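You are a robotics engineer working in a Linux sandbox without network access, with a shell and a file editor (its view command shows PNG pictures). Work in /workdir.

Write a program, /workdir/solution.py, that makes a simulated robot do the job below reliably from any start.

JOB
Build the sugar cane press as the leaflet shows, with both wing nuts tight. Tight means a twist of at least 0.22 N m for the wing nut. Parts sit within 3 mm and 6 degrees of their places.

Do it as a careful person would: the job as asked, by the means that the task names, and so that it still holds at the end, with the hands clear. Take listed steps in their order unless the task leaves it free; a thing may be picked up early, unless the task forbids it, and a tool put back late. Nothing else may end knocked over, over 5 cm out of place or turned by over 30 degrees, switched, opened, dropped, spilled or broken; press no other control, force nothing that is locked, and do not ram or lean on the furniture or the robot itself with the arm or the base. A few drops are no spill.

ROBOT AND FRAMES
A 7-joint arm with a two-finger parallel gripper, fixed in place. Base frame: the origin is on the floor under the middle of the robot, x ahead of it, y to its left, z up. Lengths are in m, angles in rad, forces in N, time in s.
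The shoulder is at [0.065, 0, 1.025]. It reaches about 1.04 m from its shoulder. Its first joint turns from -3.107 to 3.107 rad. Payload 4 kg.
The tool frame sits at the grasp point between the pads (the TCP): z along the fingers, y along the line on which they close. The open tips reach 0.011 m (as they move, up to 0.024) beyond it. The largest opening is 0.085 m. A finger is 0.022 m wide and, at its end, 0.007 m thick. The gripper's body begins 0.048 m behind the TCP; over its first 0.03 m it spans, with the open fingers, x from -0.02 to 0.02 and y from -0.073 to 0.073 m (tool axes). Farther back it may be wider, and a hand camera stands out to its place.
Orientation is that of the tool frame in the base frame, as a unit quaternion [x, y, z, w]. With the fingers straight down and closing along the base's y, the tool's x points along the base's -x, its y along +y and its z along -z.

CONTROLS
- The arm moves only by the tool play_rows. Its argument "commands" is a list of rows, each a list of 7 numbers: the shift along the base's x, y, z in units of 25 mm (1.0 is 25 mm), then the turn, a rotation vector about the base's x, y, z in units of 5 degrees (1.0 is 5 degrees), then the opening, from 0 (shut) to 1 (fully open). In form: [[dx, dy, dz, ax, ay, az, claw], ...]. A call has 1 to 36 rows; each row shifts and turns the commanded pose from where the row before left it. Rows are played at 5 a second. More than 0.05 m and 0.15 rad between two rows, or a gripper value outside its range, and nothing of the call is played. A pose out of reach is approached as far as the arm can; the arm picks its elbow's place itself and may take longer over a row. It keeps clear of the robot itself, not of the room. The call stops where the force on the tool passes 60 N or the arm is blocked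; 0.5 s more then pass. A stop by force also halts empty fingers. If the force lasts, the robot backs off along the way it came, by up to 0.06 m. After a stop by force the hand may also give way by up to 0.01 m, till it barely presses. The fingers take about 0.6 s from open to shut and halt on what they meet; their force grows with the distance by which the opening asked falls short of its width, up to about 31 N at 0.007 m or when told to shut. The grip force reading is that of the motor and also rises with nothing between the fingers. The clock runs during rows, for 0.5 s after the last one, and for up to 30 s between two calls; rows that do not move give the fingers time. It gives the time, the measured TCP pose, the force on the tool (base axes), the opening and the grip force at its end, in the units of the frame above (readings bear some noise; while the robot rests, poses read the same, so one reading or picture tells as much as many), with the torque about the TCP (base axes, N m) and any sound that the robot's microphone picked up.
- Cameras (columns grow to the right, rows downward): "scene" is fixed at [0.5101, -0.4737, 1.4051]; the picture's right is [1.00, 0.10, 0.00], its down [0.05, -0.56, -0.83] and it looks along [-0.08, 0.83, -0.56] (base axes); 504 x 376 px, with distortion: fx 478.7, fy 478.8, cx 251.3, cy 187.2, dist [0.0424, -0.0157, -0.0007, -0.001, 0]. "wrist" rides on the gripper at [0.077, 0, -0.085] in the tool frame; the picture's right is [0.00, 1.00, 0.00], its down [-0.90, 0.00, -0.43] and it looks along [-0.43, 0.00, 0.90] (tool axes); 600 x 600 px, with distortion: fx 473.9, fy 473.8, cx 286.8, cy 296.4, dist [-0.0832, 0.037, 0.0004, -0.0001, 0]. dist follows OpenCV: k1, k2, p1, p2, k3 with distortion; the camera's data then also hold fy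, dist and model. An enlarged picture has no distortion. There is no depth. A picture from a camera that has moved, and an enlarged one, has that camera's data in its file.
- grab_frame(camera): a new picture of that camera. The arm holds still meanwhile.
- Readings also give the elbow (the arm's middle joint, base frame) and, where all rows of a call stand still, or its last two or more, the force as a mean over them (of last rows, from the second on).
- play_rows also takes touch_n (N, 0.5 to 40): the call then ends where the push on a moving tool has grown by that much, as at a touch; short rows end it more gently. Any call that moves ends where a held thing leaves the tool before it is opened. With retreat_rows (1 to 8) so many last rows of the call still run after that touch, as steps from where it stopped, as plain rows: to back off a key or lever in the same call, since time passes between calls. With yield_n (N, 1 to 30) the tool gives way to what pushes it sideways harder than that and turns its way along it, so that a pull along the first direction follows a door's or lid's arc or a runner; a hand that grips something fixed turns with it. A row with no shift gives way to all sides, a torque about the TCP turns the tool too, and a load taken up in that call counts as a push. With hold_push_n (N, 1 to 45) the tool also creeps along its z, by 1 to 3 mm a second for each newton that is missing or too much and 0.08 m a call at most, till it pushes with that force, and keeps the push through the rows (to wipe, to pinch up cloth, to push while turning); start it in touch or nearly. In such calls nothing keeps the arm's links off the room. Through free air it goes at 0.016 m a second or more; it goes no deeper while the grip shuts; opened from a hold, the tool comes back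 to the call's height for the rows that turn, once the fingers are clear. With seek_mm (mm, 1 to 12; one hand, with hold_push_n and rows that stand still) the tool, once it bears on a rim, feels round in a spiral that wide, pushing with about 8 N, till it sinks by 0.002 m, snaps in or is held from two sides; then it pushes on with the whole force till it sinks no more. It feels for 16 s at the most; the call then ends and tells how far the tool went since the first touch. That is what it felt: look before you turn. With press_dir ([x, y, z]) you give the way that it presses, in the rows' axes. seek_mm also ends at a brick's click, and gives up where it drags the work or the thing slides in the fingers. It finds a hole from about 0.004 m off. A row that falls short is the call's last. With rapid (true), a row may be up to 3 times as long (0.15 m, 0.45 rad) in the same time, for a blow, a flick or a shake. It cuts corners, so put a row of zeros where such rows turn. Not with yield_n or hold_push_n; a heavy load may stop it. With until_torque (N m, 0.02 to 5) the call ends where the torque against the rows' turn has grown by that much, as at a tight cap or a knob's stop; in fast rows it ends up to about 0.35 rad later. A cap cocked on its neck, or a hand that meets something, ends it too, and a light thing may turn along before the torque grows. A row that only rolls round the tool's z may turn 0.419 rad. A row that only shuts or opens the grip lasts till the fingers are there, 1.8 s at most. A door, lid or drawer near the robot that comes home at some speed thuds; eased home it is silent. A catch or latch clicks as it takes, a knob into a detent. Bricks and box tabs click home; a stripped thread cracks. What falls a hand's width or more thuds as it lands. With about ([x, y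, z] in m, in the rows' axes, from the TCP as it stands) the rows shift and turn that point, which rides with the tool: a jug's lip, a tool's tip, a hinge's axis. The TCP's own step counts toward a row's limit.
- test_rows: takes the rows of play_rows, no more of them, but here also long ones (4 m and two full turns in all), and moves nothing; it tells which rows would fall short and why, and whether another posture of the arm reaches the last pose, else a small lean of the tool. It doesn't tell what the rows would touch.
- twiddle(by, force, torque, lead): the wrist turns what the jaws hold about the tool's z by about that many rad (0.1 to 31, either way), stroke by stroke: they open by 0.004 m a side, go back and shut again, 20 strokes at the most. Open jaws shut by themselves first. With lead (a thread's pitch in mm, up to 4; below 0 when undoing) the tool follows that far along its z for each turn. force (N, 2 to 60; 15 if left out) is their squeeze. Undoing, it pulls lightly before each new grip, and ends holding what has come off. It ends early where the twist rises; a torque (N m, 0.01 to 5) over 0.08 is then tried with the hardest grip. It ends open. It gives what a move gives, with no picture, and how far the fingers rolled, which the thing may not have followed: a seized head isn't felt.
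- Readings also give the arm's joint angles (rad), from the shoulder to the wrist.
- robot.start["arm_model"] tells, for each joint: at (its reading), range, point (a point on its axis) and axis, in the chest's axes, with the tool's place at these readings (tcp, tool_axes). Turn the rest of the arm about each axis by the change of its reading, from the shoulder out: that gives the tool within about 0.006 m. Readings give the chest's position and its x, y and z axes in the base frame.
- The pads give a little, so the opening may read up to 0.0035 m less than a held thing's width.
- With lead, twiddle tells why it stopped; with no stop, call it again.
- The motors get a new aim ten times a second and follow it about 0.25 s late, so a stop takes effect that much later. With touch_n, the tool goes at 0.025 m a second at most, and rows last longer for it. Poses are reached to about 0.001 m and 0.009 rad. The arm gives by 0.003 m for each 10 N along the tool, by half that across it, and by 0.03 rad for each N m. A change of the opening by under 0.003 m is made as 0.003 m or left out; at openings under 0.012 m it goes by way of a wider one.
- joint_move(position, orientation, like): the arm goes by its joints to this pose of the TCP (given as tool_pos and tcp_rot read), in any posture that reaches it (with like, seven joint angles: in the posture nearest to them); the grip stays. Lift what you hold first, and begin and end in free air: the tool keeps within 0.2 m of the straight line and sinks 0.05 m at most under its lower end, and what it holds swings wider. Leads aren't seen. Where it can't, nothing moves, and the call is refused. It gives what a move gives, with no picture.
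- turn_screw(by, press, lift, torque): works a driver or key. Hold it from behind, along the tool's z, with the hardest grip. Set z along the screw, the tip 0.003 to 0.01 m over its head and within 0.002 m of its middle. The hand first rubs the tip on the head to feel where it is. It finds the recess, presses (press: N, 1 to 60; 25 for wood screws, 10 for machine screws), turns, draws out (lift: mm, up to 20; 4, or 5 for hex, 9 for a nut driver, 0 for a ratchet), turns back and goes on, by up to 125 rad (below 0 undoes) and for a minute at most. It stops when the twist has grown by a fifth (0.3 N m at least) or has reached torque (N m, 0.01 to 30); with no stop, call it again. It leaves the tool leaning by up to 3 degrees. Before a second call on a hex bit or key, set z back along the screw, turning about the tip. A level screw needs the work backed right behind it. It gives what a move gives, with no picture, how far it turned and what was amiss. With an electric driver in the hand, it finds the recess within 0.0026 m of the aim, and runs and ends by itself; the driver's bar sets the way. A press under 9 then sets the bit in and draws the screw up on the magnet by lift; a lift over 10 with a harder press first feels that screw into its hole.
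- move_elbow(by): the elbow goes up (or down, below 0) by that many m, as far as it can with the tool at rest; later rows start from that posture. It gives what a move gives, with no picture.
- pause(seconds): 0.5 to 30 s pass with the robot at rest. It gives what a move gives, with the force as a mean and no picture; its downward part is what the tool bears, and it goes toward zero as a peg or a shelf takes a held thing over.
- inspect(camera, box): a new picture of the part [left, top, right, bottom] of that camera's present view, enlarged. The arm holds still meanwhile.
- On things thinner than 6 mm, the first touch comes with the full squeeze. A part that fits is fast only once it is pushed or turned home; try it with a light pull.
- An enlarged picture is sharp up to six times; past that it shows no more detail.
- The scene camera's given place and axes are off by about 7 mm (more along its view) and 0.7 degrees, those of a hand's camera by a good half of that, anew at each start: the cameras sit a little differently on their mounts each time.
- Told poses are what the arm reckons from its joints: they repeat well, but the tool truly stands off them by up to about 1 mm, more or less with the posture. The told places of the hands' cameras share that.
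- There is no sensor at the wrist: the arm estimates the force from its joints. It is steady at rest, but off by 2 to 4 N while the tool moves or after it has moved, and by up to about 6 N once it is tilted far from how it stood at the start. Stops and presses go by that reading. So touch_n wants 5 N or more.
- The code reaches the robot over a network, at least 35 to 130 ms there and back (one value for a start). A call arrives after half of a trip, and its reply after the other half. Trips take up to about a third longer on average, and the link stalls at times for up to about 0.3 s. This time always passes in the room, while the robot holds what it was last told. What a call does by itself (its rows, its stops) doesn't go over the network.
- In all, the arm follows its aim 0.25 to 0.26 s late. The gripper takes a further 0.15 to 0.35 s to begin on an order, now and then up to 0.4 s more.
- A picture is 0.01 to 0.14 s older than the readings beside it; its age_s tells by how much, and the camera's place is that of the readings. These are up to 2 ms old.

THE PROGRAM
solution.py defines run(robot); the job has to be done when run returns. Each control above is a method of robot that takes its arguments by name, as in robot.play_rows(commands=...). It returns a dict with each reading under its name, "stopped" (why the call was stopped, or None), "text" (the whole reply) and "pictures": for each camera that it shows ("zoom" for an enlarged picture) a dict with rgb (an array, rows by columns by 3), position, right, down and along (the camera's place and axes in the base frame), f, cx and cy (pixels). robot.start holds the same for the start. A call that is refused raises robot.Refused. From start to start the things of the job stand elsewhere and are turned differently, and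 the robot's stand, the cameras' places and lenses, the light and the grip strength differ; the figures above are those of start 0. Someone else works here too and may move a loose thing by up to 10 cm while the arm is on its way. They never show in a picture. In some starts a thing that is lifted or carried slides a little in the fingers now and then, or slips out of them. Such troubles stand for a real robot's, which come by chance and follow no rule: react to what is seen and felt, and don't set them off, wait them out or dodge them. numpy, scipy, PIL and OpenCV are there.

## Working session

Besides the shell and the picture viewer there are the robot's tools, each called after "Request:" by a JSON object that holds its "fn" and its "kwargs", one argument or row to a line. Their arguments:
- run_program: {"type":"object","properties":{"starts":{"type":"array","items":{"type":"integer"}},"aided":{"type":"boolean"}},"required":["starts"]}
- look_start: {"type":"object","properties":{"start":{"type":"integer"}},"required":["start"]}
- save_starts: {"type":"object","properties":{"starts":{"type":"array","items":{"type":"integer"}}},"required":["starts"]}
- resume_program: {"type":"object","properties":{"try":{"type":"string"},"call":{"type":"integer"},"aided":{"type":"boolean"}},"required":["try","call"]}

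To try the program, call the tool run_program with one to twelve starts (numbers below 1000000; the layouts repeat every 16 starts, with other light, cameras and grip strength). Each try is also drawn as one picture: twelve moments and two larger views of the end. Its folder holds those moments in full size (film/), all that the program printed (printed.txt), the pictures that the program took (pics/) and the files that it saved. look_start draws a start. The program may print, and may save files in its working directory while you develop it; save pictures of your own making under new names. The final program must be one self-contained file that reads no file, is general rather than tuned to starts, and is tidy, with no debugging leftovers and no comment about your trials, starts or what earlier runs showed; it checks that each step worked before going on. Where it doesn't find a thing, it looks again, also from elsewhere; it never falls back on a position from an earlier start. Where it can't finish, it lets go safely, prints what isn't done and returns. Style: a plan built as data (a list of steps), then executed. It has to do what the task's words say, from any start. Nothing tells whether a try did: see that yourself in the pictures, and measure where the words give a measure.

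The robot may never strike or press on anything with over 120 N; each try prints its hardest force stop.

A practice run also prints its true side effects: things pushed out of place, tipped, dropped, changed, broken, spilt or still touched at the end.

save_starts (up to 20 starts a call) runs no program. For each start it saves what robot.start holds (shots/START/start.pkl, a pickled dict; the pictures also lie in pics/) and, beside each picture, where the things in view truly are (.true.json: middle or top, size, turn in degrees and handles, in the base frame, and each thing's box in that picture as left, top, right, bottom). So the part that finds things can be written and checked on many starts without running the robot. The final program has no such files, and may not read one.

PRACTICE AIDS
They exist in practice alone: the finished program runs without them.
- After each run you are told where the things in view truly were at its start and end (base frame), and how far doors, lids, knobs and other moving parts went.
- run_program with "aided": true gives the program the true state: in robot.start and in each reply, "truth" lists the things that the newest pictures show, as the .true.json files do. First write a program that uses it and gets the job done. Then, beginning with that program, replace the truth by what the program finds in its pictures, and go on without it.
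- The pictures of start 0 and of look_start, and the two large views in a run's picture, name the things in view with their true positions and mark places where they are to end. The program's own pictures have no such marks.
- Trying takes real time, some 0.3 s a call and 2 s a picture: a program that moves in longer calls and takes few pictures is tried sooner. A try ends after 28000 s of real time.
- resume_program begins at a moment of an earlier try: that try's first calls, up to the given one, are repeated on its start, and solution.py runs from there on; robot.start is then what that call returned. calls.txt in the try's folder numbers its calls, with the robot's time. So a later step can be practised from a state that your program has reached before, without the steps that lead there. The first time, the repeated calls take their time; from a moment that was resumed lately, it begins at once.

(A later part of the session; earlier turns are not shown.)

```bash
cd /workdir && cat src/55_grips.py
```

```text
# ---------------------------------------------------------------- choosing grips
class Site(NamedTuple):
    """Where the pads can pinch a part, in mm and degrees."""
    middle: tuple       # midway between the pads
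    span: tuple         # from one pad to the other
    length: float       # of the lines of touch, along the part's axis
    depth: float        # how far the tips should pass the middle
    turns: tuple = ()   # at which it repeats round the axis; none for all round
    cost: float = 0.0


class Rest(NamedTuple):
    """A way in which a part lies on the board, in degrees."""
    tilt: float
    slack: float        # let go this far off it, the part still falls into it
    cost: float = 0.0
    turns: tuple = ()


# A part is fitted by its first site, with the hand along its axis.
SITES = {
    "bush": [Site((0, 0, 15.6), (0, 30, 0), 8, 3), Site((0, 0, 5.5), (0, 20.8, 0), 9, 3, cost=0.5),
             Site((0, 9, 9.8), (0, 0, 19.6), 0, 4, cost=2)],
    "roller": [Site((0, 0, 119), (0, 9.6, 0), 17, 9, (0, 90, 180, 270)), Site((0, 0, 52), (0, 41, 0), 20, 10),
               Site((0, 0, 88), (0, 14, 0), 12, 6, cost=1)],
    "plate": [Site((0, 0, 6), (0, 68, 0), 12, 4, (0, 180))],
    "nut": [Site((0, 0, 17), (37.5, 0, 0), 7, 8.5, (0, 180)), Site((0, 0, 6), (0, 16.9, 0), 10, 3, cost=1),
            Site((0, 6.6, 6), (0, 0, 11.9), 0, 4, cost=0.5), Site((0, 0, 6), (0, 16.9, 11.9), 0, 4, cost=1.5),
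            Site((0, 0, 0), (16.9, 0, 0), 0, 2, (0, 180), 2),
            *(Site((0, 0, 16), (37.6, face, 0), 5, 7, (0, 180), 0.2) for face in (3.3, -3.3))],
    "gear": [Site((0, 0, 6), (0, 48.1, 0), 12, 3.5, tuple(np.arange(16) * 22.5 + 11.25))],
    "bar": [Site((0, 0, 25), (0, 18, 0), 10, 4, (0, 180))],
}
RESTS = {"bush": [Rest(0, 16), Rest(70, 20, 4)], "roller": [Rest(0, 0), Rest(90, 0, 5)], "plate": [Rest(0, 0)],
         "nut": [Rest(0, 28), Rest(90, 8, 4, (90, 270))], "gear": [Rest(0, 20)], "bar": [Rest(0, 0)]}
PLAYS = (6 * MM, 4.5 * MM, 3 * MM)
MOST_LEAN = 60 * DEG


class Grip(NamedTuple):
    """The tool's pose in a part's frame, the width between the pads and their play on each side when open."""
    T: np.ndarray
    width: float
    play: float = PLAYS[-1]

    @property
    def opening(self):
        return min(OPEN, self.width + 2 * self.play)


def way_out(T):
    """The direction nearest to straight up in which the open fingers slide off a part."""
    return unit(UP - T[2, 1] * T[:3, 1])


def grip_room(arm, bench, part_pose, grip):
    """The room that the hand has in coming to a part, shutting on it and leaving; below zero if it can't."""
    T = part_pose @ grip.T
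    room = 0.01 if arm.reaches(T) and arm.reaches(shifted(T, way_out(T) * 0.015)) else -1.0
    for rise, gap in ((0, grip.opening), (0, grip.width), (0.012, grip.opening), (0.03, grip.opening)):
        if room >= 0:
            room = bench.hand_room(shifted(T, way_out(T) * rise), gap, room)
    return room


def spares(points, gap, play):
    """For each set of points in the tool frame: whether the hand keeps off them as it shuts by that play to that gap."""
    clear, (x, y, z) = True, np.moveaxis(points, -1, 0) / MM
    y = np.abs(y)
    for n, (x0, x1, y0, y1, z0, z1) in enumerate(hand_boxes(gap)):
        if y1 > 0:
            m = 0.8 if n < 4 else 4
            clear &= ~((x > x0 - m) & (x < x1 + m) & (y > y0) & (y < y1 + play / MM) & (z > z0 - m) & (z < z1 + m)).any(-1)
    return clear


class Pinch:
    """The hand, turned in one way, at a site of a part."""

    def __init__(self, arm, part, site, middle, span, R, fitting):
        self.part, self.site, self.middle, self.span, self.fitting = part, site, middle, span, fitting
        self.width, self.effort = abs(span @ R[:, 1]), np.inf
        spot = apply(part.T, middle)
        T = part.T @ pose(middle + R[:, 2] * (site.depth * MM - fingertip(self.width)), R)
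        leant = arm.leaning(T, spot, 0.017)
        self.T = inv(part.T) @ leant
        if arm.reaches(leant):
            q, lean, slope = arm.joints(leant), between(leant[:3, 2], -UP), np.arcsin(abs(leant[2, 1]))
            askew, lever = between(unit(span), R[:, 1]) + 3 * between(T[:3, 2], leant[:3, 2]), norm((spot - part.middle)[:2])
            self.effort = (site.cost + (lean / 0.7) ** 2 + (slope / 0.4) ** 2 + (askew / 0.4) ** 2 + lever / 0.012
                           + 0.08 * abs(q[6] - arm.q[6]) + 0.03 * q[6] ** 2)

    def rests(self):
        """The directions in the part's frame that could be up when it is put down, and their costs."""
        back, closing = -self.T[:3, 2], self.T[:3, 1]
        for rest in RESTS[self.part.kind]:
            for turn in np.array(rest.turns) * DEG if rest.turns else [np.arctan2(back[1], back[0])]:
                for share in (0, 0.5, 1) if rest.slack else (0,):
                    up = rz(turn) @ ry(rest.tilt * DEG) @ UP
                    up = swing(up, back, share * rest.slack * DEG) @ up
                    if between(up, back) < MOST_LEAN and abs(up @ closing) < 0.4:
                        yield 3 + rest.cost + 0.8 * share ** 2 + (between(up, back) / 0.7) ** 2 + 6 * (up @ closing) ** 2, up

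    def best_grip(self, arm, bench, up):
        """The best place for the pads, with its cost; up is as in rests, or None for fitting the part."""
        grid = product((0,), (0, -0.7, -1.4)) if up is None else product(range(-8, 9, 2), np.arange(-3.5, 10, 0.7))
        shifts = np.array([(aside, 0, deeper) for aside, deeper in grid]) * MM
        touches = [self.middle + self.span * side + UP * self.site.length * MM * along
                   for side in (0.5, -0.5) for along in (-0.4, 0, 0.4)]
        touches = apply(inv(self.T), touches) - shifts[:, None]
        inside = np.minimum(11 * MM - np.abs(touches[..., 0]), fingertip(self.width) - touches[..., 2])
        cover = np.clip(inside / (4 * MM), 0, 1).reshape(-1, 2, 3).mean(2).min(1)
        points, need = hand_points(round(self.width / MM), 4)
        hands, body = apply(self.T, points + shifts[:, None]), self.part.shape.points
        good = cover > 0.25
        if up is not None:
            good &= (hands @ up - need).min(1) - (body @ up).min() > 2 * MM
        good[good] = spares(apply(inv(self.T), body) - shifts[good, None], self.width + 1.8 * MM, PLAYS[0])
        if good.any():
            room = bench.room(apply(self.part.T, hands[good]), need, 2 * MM)
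            costs = 3 * (1 - cover[good]) + norm(shifts[good], axis=1) / 0.025 + 0.8 * (1 - room / (2 * MM))
            for i in [i for i in np.argsort(costs) if room[i] >= 0][:4]:
                for play in PLAYS:
                    grip = Grip(self.T @ pose(shifts[good][i]), self.width, play)
                    T = self.part.T @ grip.T
                    passed = np.array([apply(inv(shifted(T, way_out(T) * d)), self.part.points) for d in (0.008, 0.018, 0.035)])
                    if grip_room(arm, bench, self.part.T, grip) >= 0 and spares(passed, grip.opening - 3 * MM, 3 * MM).all():
                        return costs[i] + (PLAYS[0] - play) / (6 * MM), grip
        return np.inf, None


def pinches(arm, part):
    """The ways in which the hand might pinch the part as it lies."""
    up = part.T[2, :3]
    for site in SITES[part.kind]:
        turns = np.array(site.turns) * DEG if site.turns else np.arctan2(up[1], up[0]) + np.arange(0, 360, 15) * DEG
        for turn, sign in product(turns, (1, -1) if site.span[2] else (1,)):
            middle, span = rz(turn) @ site.middle * MM, rz(turn) @ site.span * sign * MM
            slope = abs(between(up, unit(span)) - np.pi / 2)
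            for skew in np.arange(0, min(slope, 25 * DEG) + 4 * DEG, 8 * DEG) if site.turns or site.span[2] else (0,):
                y = swing(unit(span), unit(span - up * (up @ span)), skew) @ unit(span)
                x = unit(np.cross(UP if abs(y[2]) < 0.5 else up, y))
                for pitch in np.arange(-180, 180, 7.5) * DEG if slope - skew < 33 * DEG else ():
                    R = np.c_[x, y, np.cross(x, y)] @ ry(pitch)
                    fitting = site is SITES[part.kind][0] and pitch == skew == 0
                    if between(R[:, 2], -up) < MOST_LEAN and (fitting or slope - skew < 18 * DEG):
                        yield Pinch(arm, part, site, middle, span, R, fitting)


def seating(arm, bench, kind, seat, grip):
    """Of the seat's alike turns, the one that suits this grip best; None if none does."""
    folds, options, best = SHAPES[kind].folds or 24, [], (np.inf, None)
    for k in range(folds):
        S = seat @ pose(R=rz(2 * np.pi * k / folds))
        q = arm.joints(S @ grip.T)
        options.append((0.1 * abs(q[6] - arm.q[6]) + 0.1 * q[6] ** 2, k, S))
    for cost, _, S in sorted(options):
        if cost < best[0] - 0.1:
            leant = arm.leaning(S @ grip.T, S[:3, 3], 0.017) @ inv(grip.T)
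            room = grip_room(arm, bench, leant, grip._replace(play=PLAYS[-1]))
            if room >= 0:
                sides = apply(S @ grip.T, [[0, side * (grip.width / 2 + 0.012), 0] for side in (1, -1)])
                best = min(best, (cost + 1 - bench.room(sides, enough=0.015) / 0.015, S), key=lambda option: option[0])
    return best[1]


def free_spots(arm, bench, near):
    """Places on the board, with what each costs: the roomy ones within easy reach first."""
    grid = np.stack(np.meshgrid(np.arange(-0.39, 0.4, 0.02), np.arange(-0.125, 0.13, 0.018), 0), -1).reshape(-1, 3)
    spots = apply(bench.board.T, grid)
    floor, funnel = (np.concatenate([np.c_[circle(r, n=16), np.full(16, z)] for r, z in rings]) for rings in
                     ([(0.02, 0.011), (0.04, 0.011)], [(0.012, 0.032), (0.02, 0.06), (0.04, 0.09), (0.05, 0.13)]))
    room = np.minimum(bench.room(spots[:, None] + funnel), 3 * bench.room(spots[:, None] + floor))
    reach = norm((spots - arm.shoulder)[:, :2], axis=1)
    cost = 2 - room / 0.015 + (np.maximum(np.abs(reach - 0.49) - 0.09, 0) / 0.06) ** 2 + 2 * norm(spots - near, axis=1)
    return [(cost[i], spots[i]) for i in np.argsort(cost)[:90]]


def resting(arm, bench, kind, grip, up, spots):
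    """Where on the board to put down a part held by this grip, with that side up; None if there is no place."""
    body, options = SHAPES[kind].points, []
    rest = pose(-UP * (body @ up).min(), swing(up, UP))
    for (cost, spot), heading in product(spots, np.arange(0, 360, 20) * DEG):
        P = pose(spot, rz(heading)) @ rest
        if arm.reaches(P @ grip.T):
            q = arm.joints(P @ grip.T)
            radial = abs(P[:2, 2] @ unit((spot - arm.shoulder)[:2]))
            options.append((cost + 0.1 * abs(q[6] - arm.q[6]) + 0.05 * q[6] ** 2 + 0.5 * (q[5] - 1.1) ** 2 + radial, P))
    if not options:
        return None
    costs, poses = map(np.array, zip(*options))
    points, need = hand_points(round(grip.opening / MM), 4)
    hands, bodies = apply_each(poses @ grip.T, points), apply_each(poses, body[::len(body) // 100])
    for raised in (hands, bodies):
        raised[..., 2] = np.maximum(raised[..., 2], bench.top + 0.011)
    room = np.minimum(bench.room(hands, need, 0.01), bench.room(bodies, enough=0.01)) - 3 * MM
    order = [i for i in np.argsort(costs - room / 0.004) if room[i] >= 0]
    return next((poses[i] for i in order[:20] if grip_room(arm, bench, poses[i], grip) >= 0), None)


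def plan_taking(arm, bench, part, seat):
    """A grip for the part, and the side to turn up in putting it down for a better one (None to fit it at once)."""
    ways = [(pinch.effort + cost, pinch, up) for pinch in pinches(arm, part) if pinch.effort < np.inf
            for cost, up in [*pinch.rests(), *[(0, None)] * int(pinch.fitting)]]
    queue, placeless = [(way[0], n, None) for n, way in enumerate(ways)], Counter()
    heapify(queue)
    with bench.without(part):
        while queue:
            cost, n, grip = heappop(queue)
            _, pinch, up = ways[n]
            if grip is None:
                extra, grip = pinch.best_grip(arm, bench, up)
                if grip:
                    heappush(queue, (cost + 0.7 * extra, n, grip))
            elif up is None:
                if seating(arm, bench, part.kind, seat, grip) is not None:
                    return grip, None
            else:
                lean = round(4 * up @ grip.T[:3, 0])
                if placeless[lean] < 3 and resting(arm, bench, part.kind, grip, up, free_spots(arm, bench, part.middle)) is not None:
                    return grip, up
                placeless[lean] += 1
    return None
```

```bash
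cd /workdir && cat src/70_handler.py src/80_builder.py
```

```text
# ---------------------------------------------------------------- taking and putting down
class Handler:
    """Takes loose parts, carries them and puts them down."""

    def __init__(self, arm, scout):
        self.arm, self.scout = arm, scout
        self.held, self.width, self.doubts = None, 0.0, []

    @property
    def bench(self):
        return self.scout.bench

    @property
    def load(self):
        """The held part where it is now."""
        return Thing(self.held.kind, self.arm.T @ self.held.T)

    @property
    def grip(self):
        return Grip(inv(self.held.T), self.width)

    def check_hold(self):
        if self.held and abs(self.arm.gap - self.width + 1 * MM) > 4 * MM:
            kind, self.held = self.held.kind, None
            raise Trouble(f"the {kind} is not in the fingers")

    def move(self, *poses, **options):
        stopped = self.arm.follow(*poses, **options)
        self.check_hold()
        if stopped and not options.keys() & {"touch_n", "until_torque"}:
            raise Trouble("the hand was stopped on its way")
        return stopped

    def travel(self, T):
        load = self.held.points[::3] if self.held else np.zeros((0, 3))
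        self.move(*route(self.arm, self.bench, T, load))

    def picture(self, thing):
        return self.arm.look(thing.middle, 1.25 * thing.shape.radius + 0.005)

    def sight_load(self):
        """Sees how the part sits in the fingers."""
        view = self.picture(self.load)
        stayed, slid = fit(self.load, [view], (2, 1.2, 0.8), sure=HELD), fit(self.load, [view], (6, 3, 1.5, 0.8))
        self.held.T = inv(self.arm.T) @ (slid if slid.score > 1.12 * stayed.score else stayed).T

    def pick(self, part, grip):
        arm, bench = self.arm, self.bench
        arm.asked_gap = grip.opening
        T = part.T @ grip.T
        out = way_out(T)
        self.travel(arm.within_reach(shifted(T, out * 0.035)))
        seen = fit(Thing(part.kind, part.T), [self.picture(part)], (4, 2, 1.2), bench.around(part), STEADY)
        if seen.score < 0.5 * part.score or norm(seen.middle - part.middle) > 4 * MM:
            raise Trouble(f"the {part.kind} has been moved")
        pads = apply(T, UP * fingertip(grip.width))
        shift = apply(seen.T @ inv(part.T), pads) - pads
        T, part.T = shifted(T, shift), shifted(part.T, shift)
        self.move(arm.within_reach(shifted(T, out * 0.014)), step=0.012)
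        self.move(T, step=0.003, touch_n=8)
        if norm(arm.T[:3, 3] - T[:3, 3]) > 3 * MM:
            raise Trouble(f"the fingers met something beside the {part.kind}")
        with bench.without(part):
            lowest = bench.hand_room(shifted(T, -out * 0.8 * MM), grip.width) < 0
        if lowest:
            growth = (fingertip(grip.width) - fingertip(grip.opening)) * -T[2, 2]
            self.move(shifted(T, -out * (growth + 3 * MM)), step=0.001, touch_n=6)
            self.move(shifted(arm.T, out * (growth + 0.3 * MM)))
        arm.grip(0)
        centred = shifted(part.T, T[:3, 1] * (T[:3, 1] @ (arm.T - T)[:3, 3]))
        self.held, self.width = Thing(part.kind, inv(arm.T) @ centred), grip.width
        self.check_hold()
        bench.loose.remove(part)
        self.move(arm.within_reach(shifted(arm.T, out * 0.012)), step=0.006)
        self.move(arm.within_reach(shifted(arm.T, out * 0.024)), step=0.012)
        self.sight_load()

    def release(self, play=PLAYS[-1]):
        """Lets go and draws the hand off; returns the part where it was let go."""
        arm, part = self.arm, self.load
        self.held = None
        arm.grip(self.width + 2 * play)
        self.move(arm.within_reach(shifted(arm.T, way_out(arm.T) * 0.012)), step=0.006)
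        self.move(arm.within_reach(shifted(arm.T, way_out(arm.T) * 0.035)), step=0.018)
        return part

    def put_down(self, up):
        """Puts the held part on a free place of the board, with that side up."""
        arm, bench, kind = self.arm, self.bench, self.held.kind
        P = resting(arm, bench, kind, self.grip, up, free_spots(arm, bench, self.load.middle))
        if P is None:
            raise Trouble(f"there is no place to put the {kind} down")
        self.travel(arm.within_reach(shifted(P @ self.grip.T, UP * 0.025)))
        self.sight_load()
        T = P @ self.grip.T
        self.move(shifted(T, UP * 0.008), step=0.01)
        self.move(shifted(T, -UP * 0.5 * MM), step=0.002, touch_n=6)
        part = self.release()
        part.T, part.merit = P, 1.0
        if up[2] > 0.8:
            part.T = pose([*P[:2, 3], bench.top], rz(yaw_of(P)))
        bench.loose.append(part)
        return part

    def choose(self, kind):
        """The loose part of this kind that looks the easiest to take."""
        def bother(part):
            doubts = sum(norm(part.middle - place) < 0.02 for place in self.doubts)
            return 2 * doubts + tilt_of(part.T) + norm(part.middle - self.scout.base.middle) + 2 * (part.merit < 1.4 * REAL)
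        return min((t for t in self.bench.loose if t.kind == kind), key=bother, default=None)

    def fetch(self, kind, seat):
        """Ends holding a part of this kind in a grip that suits the seat, having regripped it as often as need be."""
        part = self.choose(kind)
        if part is None or any(norm(part.middle - place) < 0.02 for place in self.doubts):
            self.scout.survey([kind] * (1 + sum(t.kind == kind for t in self.bench.loose) * (part is not None)))
            part = self.choose(kind)
        if part is None:
            raise Trouble(f"no {kind} is in sight")
        for _ in range(5):
            self.arm.asked_gap = OPEN
            self.doubts.append(part.middle)
            part = self.scout.study(part)
            plan = plan_taking(self.arm, self.bench, part, seat)
            if plan is None:
                raise Trouble(f"there is no way to take the {kind}")
            grip, up = plan
            self.pick(part, grip)
            self.doubts.pop()
            if up is None:
                return
            part = self.put_down(up)
        raise Trouble(f"the {kind} won't stand upright")


# ---------------------------------------------------------------- building
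class Step(NamedTuple):
    """One part to fit; lengths in mm and turns in degrees, in the base's frame."""
    name: str
    kind: str
    action: str
    at: tuple
    height: float
    entry: float        # how far above its seat it first meets the press
    turn: float = 0.0
    guide: str = ""     # the kind of the part that it goes onto, if it is aimed at that


SPINDLES = (("back", KING, 0), ("left", LEFT, 11.25), ("right", RIGHT, 11.25))
PLAN = [
    *(Step(f"lower {side} bush", "bush", "slide", at, 17, 11.6) for side, at, _ in SPINDLES),
    *(Step(f"{side} roller", "roller", "slide", at, 18.6, 18, turn) for side, at, turn in SPINDLES),
    Step("top plate", "plate", "slide", (0, 0), 99.5, 47.6),
    *(Step(f"upper {side} bush", "bush", "slide", at, 99.9, 46.7, guide="roller") for side, at, _ in SPINDLES),
    *(Step(f"{side} wing nut", "nut", "screw", at, 111.5, 14) for side, at in zip(("left", "right"), STUDS)),
    *(Step(f"{side} gear", "gear", "key", at, 119.5, 27.1, turn, "roller") for side, at, turn in SPINDLES),
    Step("turning bar", "bar", "key", KING, 131.5, 15, guide="gear"),
]


def alike(seat, T, folds):
    """Of the seat's alike turns, the one nearest to pose T."""
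    turn = yaw_of(inv(seat) @ T)
    return seat @ pose(R=rz(turn - wrap(turn, 2 * np.pi / folds) if folds else turn))


class Builder(Handler):
    """Fits parts to the press."""

    def seat(self, step):
        return self.scout.base.T @ pose(np.array([*step.at, step.height]) * MM, rz(step.turn * DEG))

    def built(self, kind, at):
        place = apply(self.scout.base.T, np.array([*at, 0]) * MM)
        return min((t for t in self.bench.built if t.kind == kind), key=lambda t: norm((t.middle - place)[:2]))

    def sight_base(self):
        """Sees where the press stands, past the held part."""
        base = self.scout.base
        seen = fit(Thing("base", base.T), [self.arm.look(base.middle, 0.1)], (3, 1.5, 0.8),
                   [self.load] + self.bench.around(base), RESTING)
        change = seen.T @ inv(base.T)
        for thing in self.bench.built:
            thing.T = change @ thing.T

    def sight_built(self, thing, height, radius):
        view = self.arm.look(apply(thing.T, UP * height), radius)
        return fit(thing, [view], (2, 1, 0.5), [self.load] + self.bench.around(thing), RESTING)

    def tool_at(self, S, rise):
        """The tool's pose that holds the part that far above pose S."""
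        S = shifted(S, UP * rise)
        return self.arm.leaning(S @ self.grip.T, S[:3, 3], 0.0)

    def aim(self, step):
        """Holds the part over its seat and looks at both; returns the pose to lower it to."""
        arm, folds = self.arm, self.held.shape.folds
        S = seating(arm, self.bench, step.kind, self.seat(step), self.grip)
        if S is None:
            S = alike(self.seat(step), self.load.T, folds)
        hover = shifted(S @ self.grip.T, UP * (step.entry * MM + 0.055))
        if step.kind == "bar":
            hover = shifted(hover, hover[:3, 1] * 0.025)
        self.travel(arm.within_reach(hover))
        self.sight_load()
        self.sight_base()
        S = alike(self.seat(step), S, folds)
        if step.guide:
            guide = self.built(step.guide, step.at)
            self.sight_built(guide, guide.shape.high[2] - 0.012, 0.03)
            S[:2, 3] = guide.T[:2, 3]
            if step.action == "key":
                S = turned(S, rz(wrap(yaw_of(guide.T) - yaw_of(S), np.pi / 2)), S[:3, 3])
        return S

    def lower(self, S, rise, push):
        """Lowers the part gently to that far above pose S; returns how far above S it ends."""
        self.move(self.tool_at(S, rise), step=0.002, touch_n=push)
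        return self.load.T[2, 3] - S[2, 3]

    def enter(self, step, S, depth, push):
        """Gets the part in, to that far above its seat, feeling about for the way if need be; returns the seat as felt."""
        entry = step.entry * MM
        self.move(self.tool_at(S, entry + 0.010))
        for shift in np.r_[[[0, 0]], circle(0.7 * MM, n=5), circle(1.5 * MM, n=7)]:
            tried = shifted(S, [*shift, 0])
            self.move(self.tool_at(tried, min(self.load.T[2, 3] - S[2, 3] + 3 * MM, entry + 2 * MM)), step=0.004)
            if self.lower(tried, depth - 3 * MM * (depth == 0), push) < depth + 2.2 * MM:
                return tried
            self.move(shifted(self.arm.T, UP * 1.5 * MM))
        raise Trouble(f"the {step.name} does not go in")

    def slide(self, step):
        self.enter(step, self.aim(step), 0, 15)

    def key(self, step):
        """Puts a gear or the bar on its square, turns it to where it belongs and lowers it."""
        S, turn = self.aim(step), step.turn * DEG + yaw_of(self.scout.base.T)
        period = np.pi / 8 if step.kind == "gear" else np.pi
        if step.at != KING:
            king = self.sight_built(self.built("gear", KING), 0.006, 0.036)
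            turn -= wrap(yaw_of(king.T) - yaw_of(self.scout.base.T), period)
        engaged = (step.entry - 11) * MM
        S = self.enter(step, S, engaged, 10)
        S = turned(S, rz(wrap(turn - yaw_of(S), np.pi / 2)), S[:3, 3])
        self.move(self.tool_at(S, engaged), turn=0.05)
        for twist in np.array([0, 2, -2, 4, -4, 7, -7, 10, -10]) * DEG:
            tried = turned(S, rz(twist), S[:3, 3])
            self.move(self.tool_at(tried, engaged), step=0.004)
            if self.lower(tried, -3 * MM, 10) < 2.2 * MM:
                return
        raise Trouble(f"the {step.name} does not go down")

    def screw(self, step):
        raise Trouble("no")

    def confirm(self, step, part):
        """Looks whether the part sits in its place, and counts it as built if so."""
        seat = alike(self.seat(step), part.T, part.shape.folds)
        part.T = pose(seat[:3, 3], rz(yaw_of(part.T)))
        fit(part, [self.picture(part)], (3, 1.5, 0.8), self.bench.around(part), (0.02, 0.02, 1e-6, 0.01, 0.01, 0.5))
        self.bench.built.append(part)

    def do(self, step):
        self.fetch(step.kind, self.seat(step))
        getattr(self, step.action)(step)
        self.confirm(step, self.release())

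    def recover(self):
        arm = self.arm
        if self.held:
            self.move(*column(arm, arm.T, arm.T[2, 3] + 0.06), step=0.015)
            self.put_down(UP)
        else:
            arm.grip(max(arm.gap + 0.008, 0.02))
            arm.follow(arm.within_reach(shifted(arm.T, way_out(arm.T) * 0.05)), step=0.015)
        arm.asked_gap = OPEN


def run(robot):
    arm = Arm(robot)
    scout = Scout(arm)
    builder = Builder(arm, scout)
    scout.get_bearings()
    scout.survey([step.kind for step in PLAN])
    for step in PLAN:
        for _ in range(5):
            try:
                builder.do(step)
                break
            except Trouble as trouble:
                print(f"{step.name}: {trouble}")
                builder.recover()
        else:
            print("Not done:", step.name)
            return
```

```bash
cd /workdir && cat src/30_vision.py
```

```text
# ---------------------------------------------------------------- fitting shapes to pictures
GREY, GREENISH, GREEN, WOOD, RED, BRASS = range(6)
BOARD_CHROMA = (-0.33, -0.19)


def chroma(rgb):
    """Red and blue relative to green, and brightness, all as logarithms."""
    image = np.log(cv2.GaussianBlur(rgb.astype(np.float32), (0, 0), 1.0) + 6)
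    return image[..., 0] - image[..., 1], image[..., 2] - image[..., 1], image.mean(-1)


class Camera:
    """How a camera truly sits, relative to its told place, and its colour cast."""

    def __init__(self):
        self.error, self.cast = pose(), np.zeros(2)

    def balance(self, view):
        red, blue, _ = chroma(view.rgb)
        green = np.maximum(red, blue) < -0.07
        if green.mean() > 0.05:
            self.cast = np.array([np.median(red[green]), np.median(blue[green])]) - BOARD_CHROMA


class View:
    """One picture without distortion, and the hand as it stood in it."""

    def __init__(self, picture, camera, hand=None):
        self.rgb, self.camera, self.hand = picture["rgb"], camera, hand
        self.f, self.centre = picture["f"], np.array([picture["cx"], picture["cy"]])
        axes = Rotation.from_matrix(np.c_[picture["right"], picture["down"], picture["along"]])
        self.told = pose(picture["position"], axes.as_matrix())
        self.levels = {}

    @property
    def T(self):
        return self.told @ self.camera.error

    @property
    def eye(self):
        return self.T[:3, 3]

    @cached_property
    def colours(self):
        red, blue = np.array(chroma(self.rgb)[:2]) - self.camera.cast[:, None, None]
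        tests = [(blue < -0.55) & (-blue > 2.3 * red + 0.1) & (red > -0.2), (red > 0.2) & (blue > -0.45 * red),
                 (red > 0.08) & (blue < -0.12), (red < -0.25) & (blue < -0.07), np.maximum(red, blue) < -0.07]
        return np.select(tests, [BRASS, RED, WOOD, GREEN, GREENISH], GREY).astype(np.uint8)

    def covered(self, pixels, things, z):
        """Which of these pixels show one of the things, none of which lies under height z."""
        points, hit = self.on_plane(pixels, z), np.zeros(len(pixels), bool)
        for thing in things:
            hit[~hit] = thing.hides(points[~hit], self.eye)
        return hit

    def project(self, points):
        p = apply(inv(self.T), points)
        return self.f * p[..., :2] / np.maximum(p[..., 2:], 1e-3) + self.centre

    def on_plane(self, pixels, z):
        T = self.T
        flat = (np.asarray(pixels, float) - self.centre) / self.f
        ray = flat @ T[:3, :2].T + T[:3, 2]
        return T[:3, 3] + ray * (z - T[2, 3]) / np.minimum(ray[..., 2:], -1e-3)

    def shows(self, pixels, margin=3):
        return ((pixels > margin) & (pixels < np.array(self.rgb.shape[1::-1]) - 1 - margin)).all(-1)

    def pixel_size(self, point):
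        return max(apply(inv(self.T), point)[2], 0.02) / self.f

    def slopes(self, shrink):
        """The picture's colour slopes along x and y at about that coarseness, and the coarseness used."""
        shrink = 2 ** (max(0, round(2 * np.log2(shrink))) / 2)
        if shrink not in self.levels:
            image = np.log(self.rgb.astype(np.float32) + 25)
            image = cv2.GaussianBlur(image, (0, 0), max(1.0, 0.8 * shrink))
            image = cv2.warpAffine(image, np.eye(2, 3) / shrink, [int(n / shrink) for n in image.shape[1::-1]])
            self.levels[shrink] = [cv2.Sobel(image, -1, *d, scale=1 / 8) for d in ((1, 0), (0, 1))]
        return *self.levels[shrink], shrink

    def edges_of(self, thing, others=()):
        """Points and directions, in the thing's frame, of those of its edges that this picture shows."""
        eye = self.eye
        own_eye = apply(inv(thing.T), eye)
        p, t = thing.shape.lines(own_eye)
        keep = self.shows(self.project(apply(thing.T, p))) & (np.abs((t * unit(p - own_eye)).sum(1)) < 0.94)
        for other in [thing, self.hand, *others]:
            if other is not None and keep.any():
                keep[keep] = ~other.hides(apply(thing.T, p[keep]), eye)
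        return p[keep], t[keep]

    def normals(self, points, tangents):
        pixels = self.project(points)
        along = unit(self.project(points + 0.1 * MM * tangents) - pixels)
        return pixels, np.c_[-along[:, 1], along[:, 0]]


def edge_strength(gx, gy, nx, ny):
    """From 0 to 1: how clear an edge across the direction (nx, ny) is."""
    across, along = norm(gx * nx + gy * ny, axis=-1), norm(gy * nx - gx * ny, axis=-1)
    clear = np.maximum(across - 1.3 * along - 0.004, 0)
    return clear / (clear + 0.025), across


class Trace:
    """The edges that a picture has near the edges of a thing."""
    STEPS = np.arange(-9, 9.1, 0.5)

    def __init__(self, view, thing, reach, others):
        self.view, self.thing = view, thing
        self.points, tangents = view.edges_of(thing, others)
        gx, gy, self.shrink = view.slopes(reach / 7 / view.pixel_size(thing.middle))
        self.pixels, self.normal = view.normals(apply(thing.T, self.points), tangents @ thing.T[:3, :3].T)
        if len(self.points):
            line = (self.pixels[:, None] / self.shrink + self.STEPS[:, None] * self.normal[:, None]).astype(np.float32)
            gx, gy = (cv2.remap(g, line, None, cv2.INTER_LINEAR) for g in (gx, gy))
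            strength, s = edge_strength(gx, gy, self.normal[:, :1, None], self.normal[:, 1:, None])
            before, here, after = s[:, :-2], s[:, 1:-1], s[:, 2:]
            self.strength = strength[:, 1:-1] * ((here >= before) & (here > after))
            self.offset = self.STEPS[1:-1] + 0.25 * (after - before) / np.maximum(2 * here - before - after, 1e-9)

    def match(self, spread):
        """For each point: the distance to its best edge, that edge's weight, and the distance's slope."""
        T = self.view.T
        p = apply(inv(T) @ self.thing.T, self.points)
        flat = p[:, :2] / p[:, 2:]
        moved = ((self.view.f * flat + self.view.centre - self.pixels) * self.normal).sum(1) / self.shrink
        gaps = self.offset - moved[:, None]
        weights = self.strength * np.exp(-0.5 * np.minimum((gaps / spread) ** 2, 50))
        rows, best = np.arange(len(p)), weights.argmax(1)
        slope = np.c_[self.normal, -(self.normal * flat).sum(1)] * self.view.f / self.shrink / p[:, 2:]
        return gaps[rows, best], weights[rows, best], slope @ T[:3, :3].T


FREE = (0.02, 0.02, 0.02, 0.5, 0.5, 0.5)
LEVEL = (0.02, 0.02, 0.02, 1e-5, 1e-5, 0.5)
SINGLE_VIEW = (0.02, 0.02, 1e-5, 0.5, 0.5, 0.5)
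STEADY = (0.02, 0.02, 1e-6, 0.02, 0.02, 0.5)
HELD = (0.25 * MM, 0.25 * MM, 0.25 * MM, 0.01, 0.01, 0.02)
RESTING = (0.02, 0.02, 1e-6, 1e-5, 1e-5, 0.5)


def fit(thing, views, reaches, others=(), sure=FREE):
    """Moves the thing till its edges lie on those of the pictures, and scores the match from 0 to 1.

    reaches: how far off it may be in each round, in mm; sure: how far its shift and turn may stray.
    """
    start = Thing(thing.kind, thing.T, thing.shape)
    stiffness = np.array(sure, float) ** -2
    for reach in reaches:
        traces = [t for t in (Trace(v, thing, reach * MM, others) for v in views) if len(t.points)]
        for spread in (5, 3.5, 2.5, 1.8, 1.3, 1.0):
            H, g = np.diag(stiffness), stiffness * np.r_[start.middle - thing.middle, rotvec(start.T @ inv(thing.T))]
            for trace in traces:
                gap, weight, push = trace.match(spread)
                J = np.c_[push, np.cross(apply(thing.T, trace.points) - thing.middle, push)]
                H += (J.T * weight) @ J / spread ** 2
                g += J.T @ (weight * gap) / spread ** 2
            H += 1e-3 * np.trace(H[:3, :3] - np.diag(stiffness[:3])) * np.diag(np.repeat([1, thing.shape.radius ** 2], 3))
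            if thing.shape.folds == 0:
                H[3:, 3:] += 1e12 * np.outer(thing.T[:3, 2], thing.T[:3, 2])
            step = np.linalg.solve(H, g)
            thing.T = shifted(turned(thing.T, rot(step[3:]), thing.middle), step[:3])
    thing.score = np.concatenate([np.zeros(10)] + [t.match(1.2)[1] for t in traces]).mean()
    return thing


def calibrate(camera, thing, views):
    """Finds the camera's true seat from pictures of one level thing, and puts the thing where they agree."""
    marks = apply(pose(thing.shape.middle), thing.shape.radius / 2 * np.r_[EYE[:2], -EYE[:2]])
    seen = [(v.told, inv(v.T) @ fit(Thing(thing.kind, thing.T), [v], (14, 7, 3, 1.5)).T) for v in views]
    level = pose(thing.T[:3, 3], rz(yaw_of(thing.T)))

    def poses(x):
        return pose(x[:3], rot(x[3:6])), level @ pose(x[6:9], rz(x[9]))

    def misfit(x):
        error, T = poses(x)
        gaps = [(apply(told @ error @ own, marks) - apply(T, marks)).ravel() / (1 * MM) for told, own in seen]
        return np.concatenate(gaps + [x[:3] / (5 * MM), x[3:6] / (0.3 * DEG)])

    camera.error, thing.T = poses(least_squares(misfit, np.zeros(10), loss="soft_l1", x_scale=0.01).x)
```

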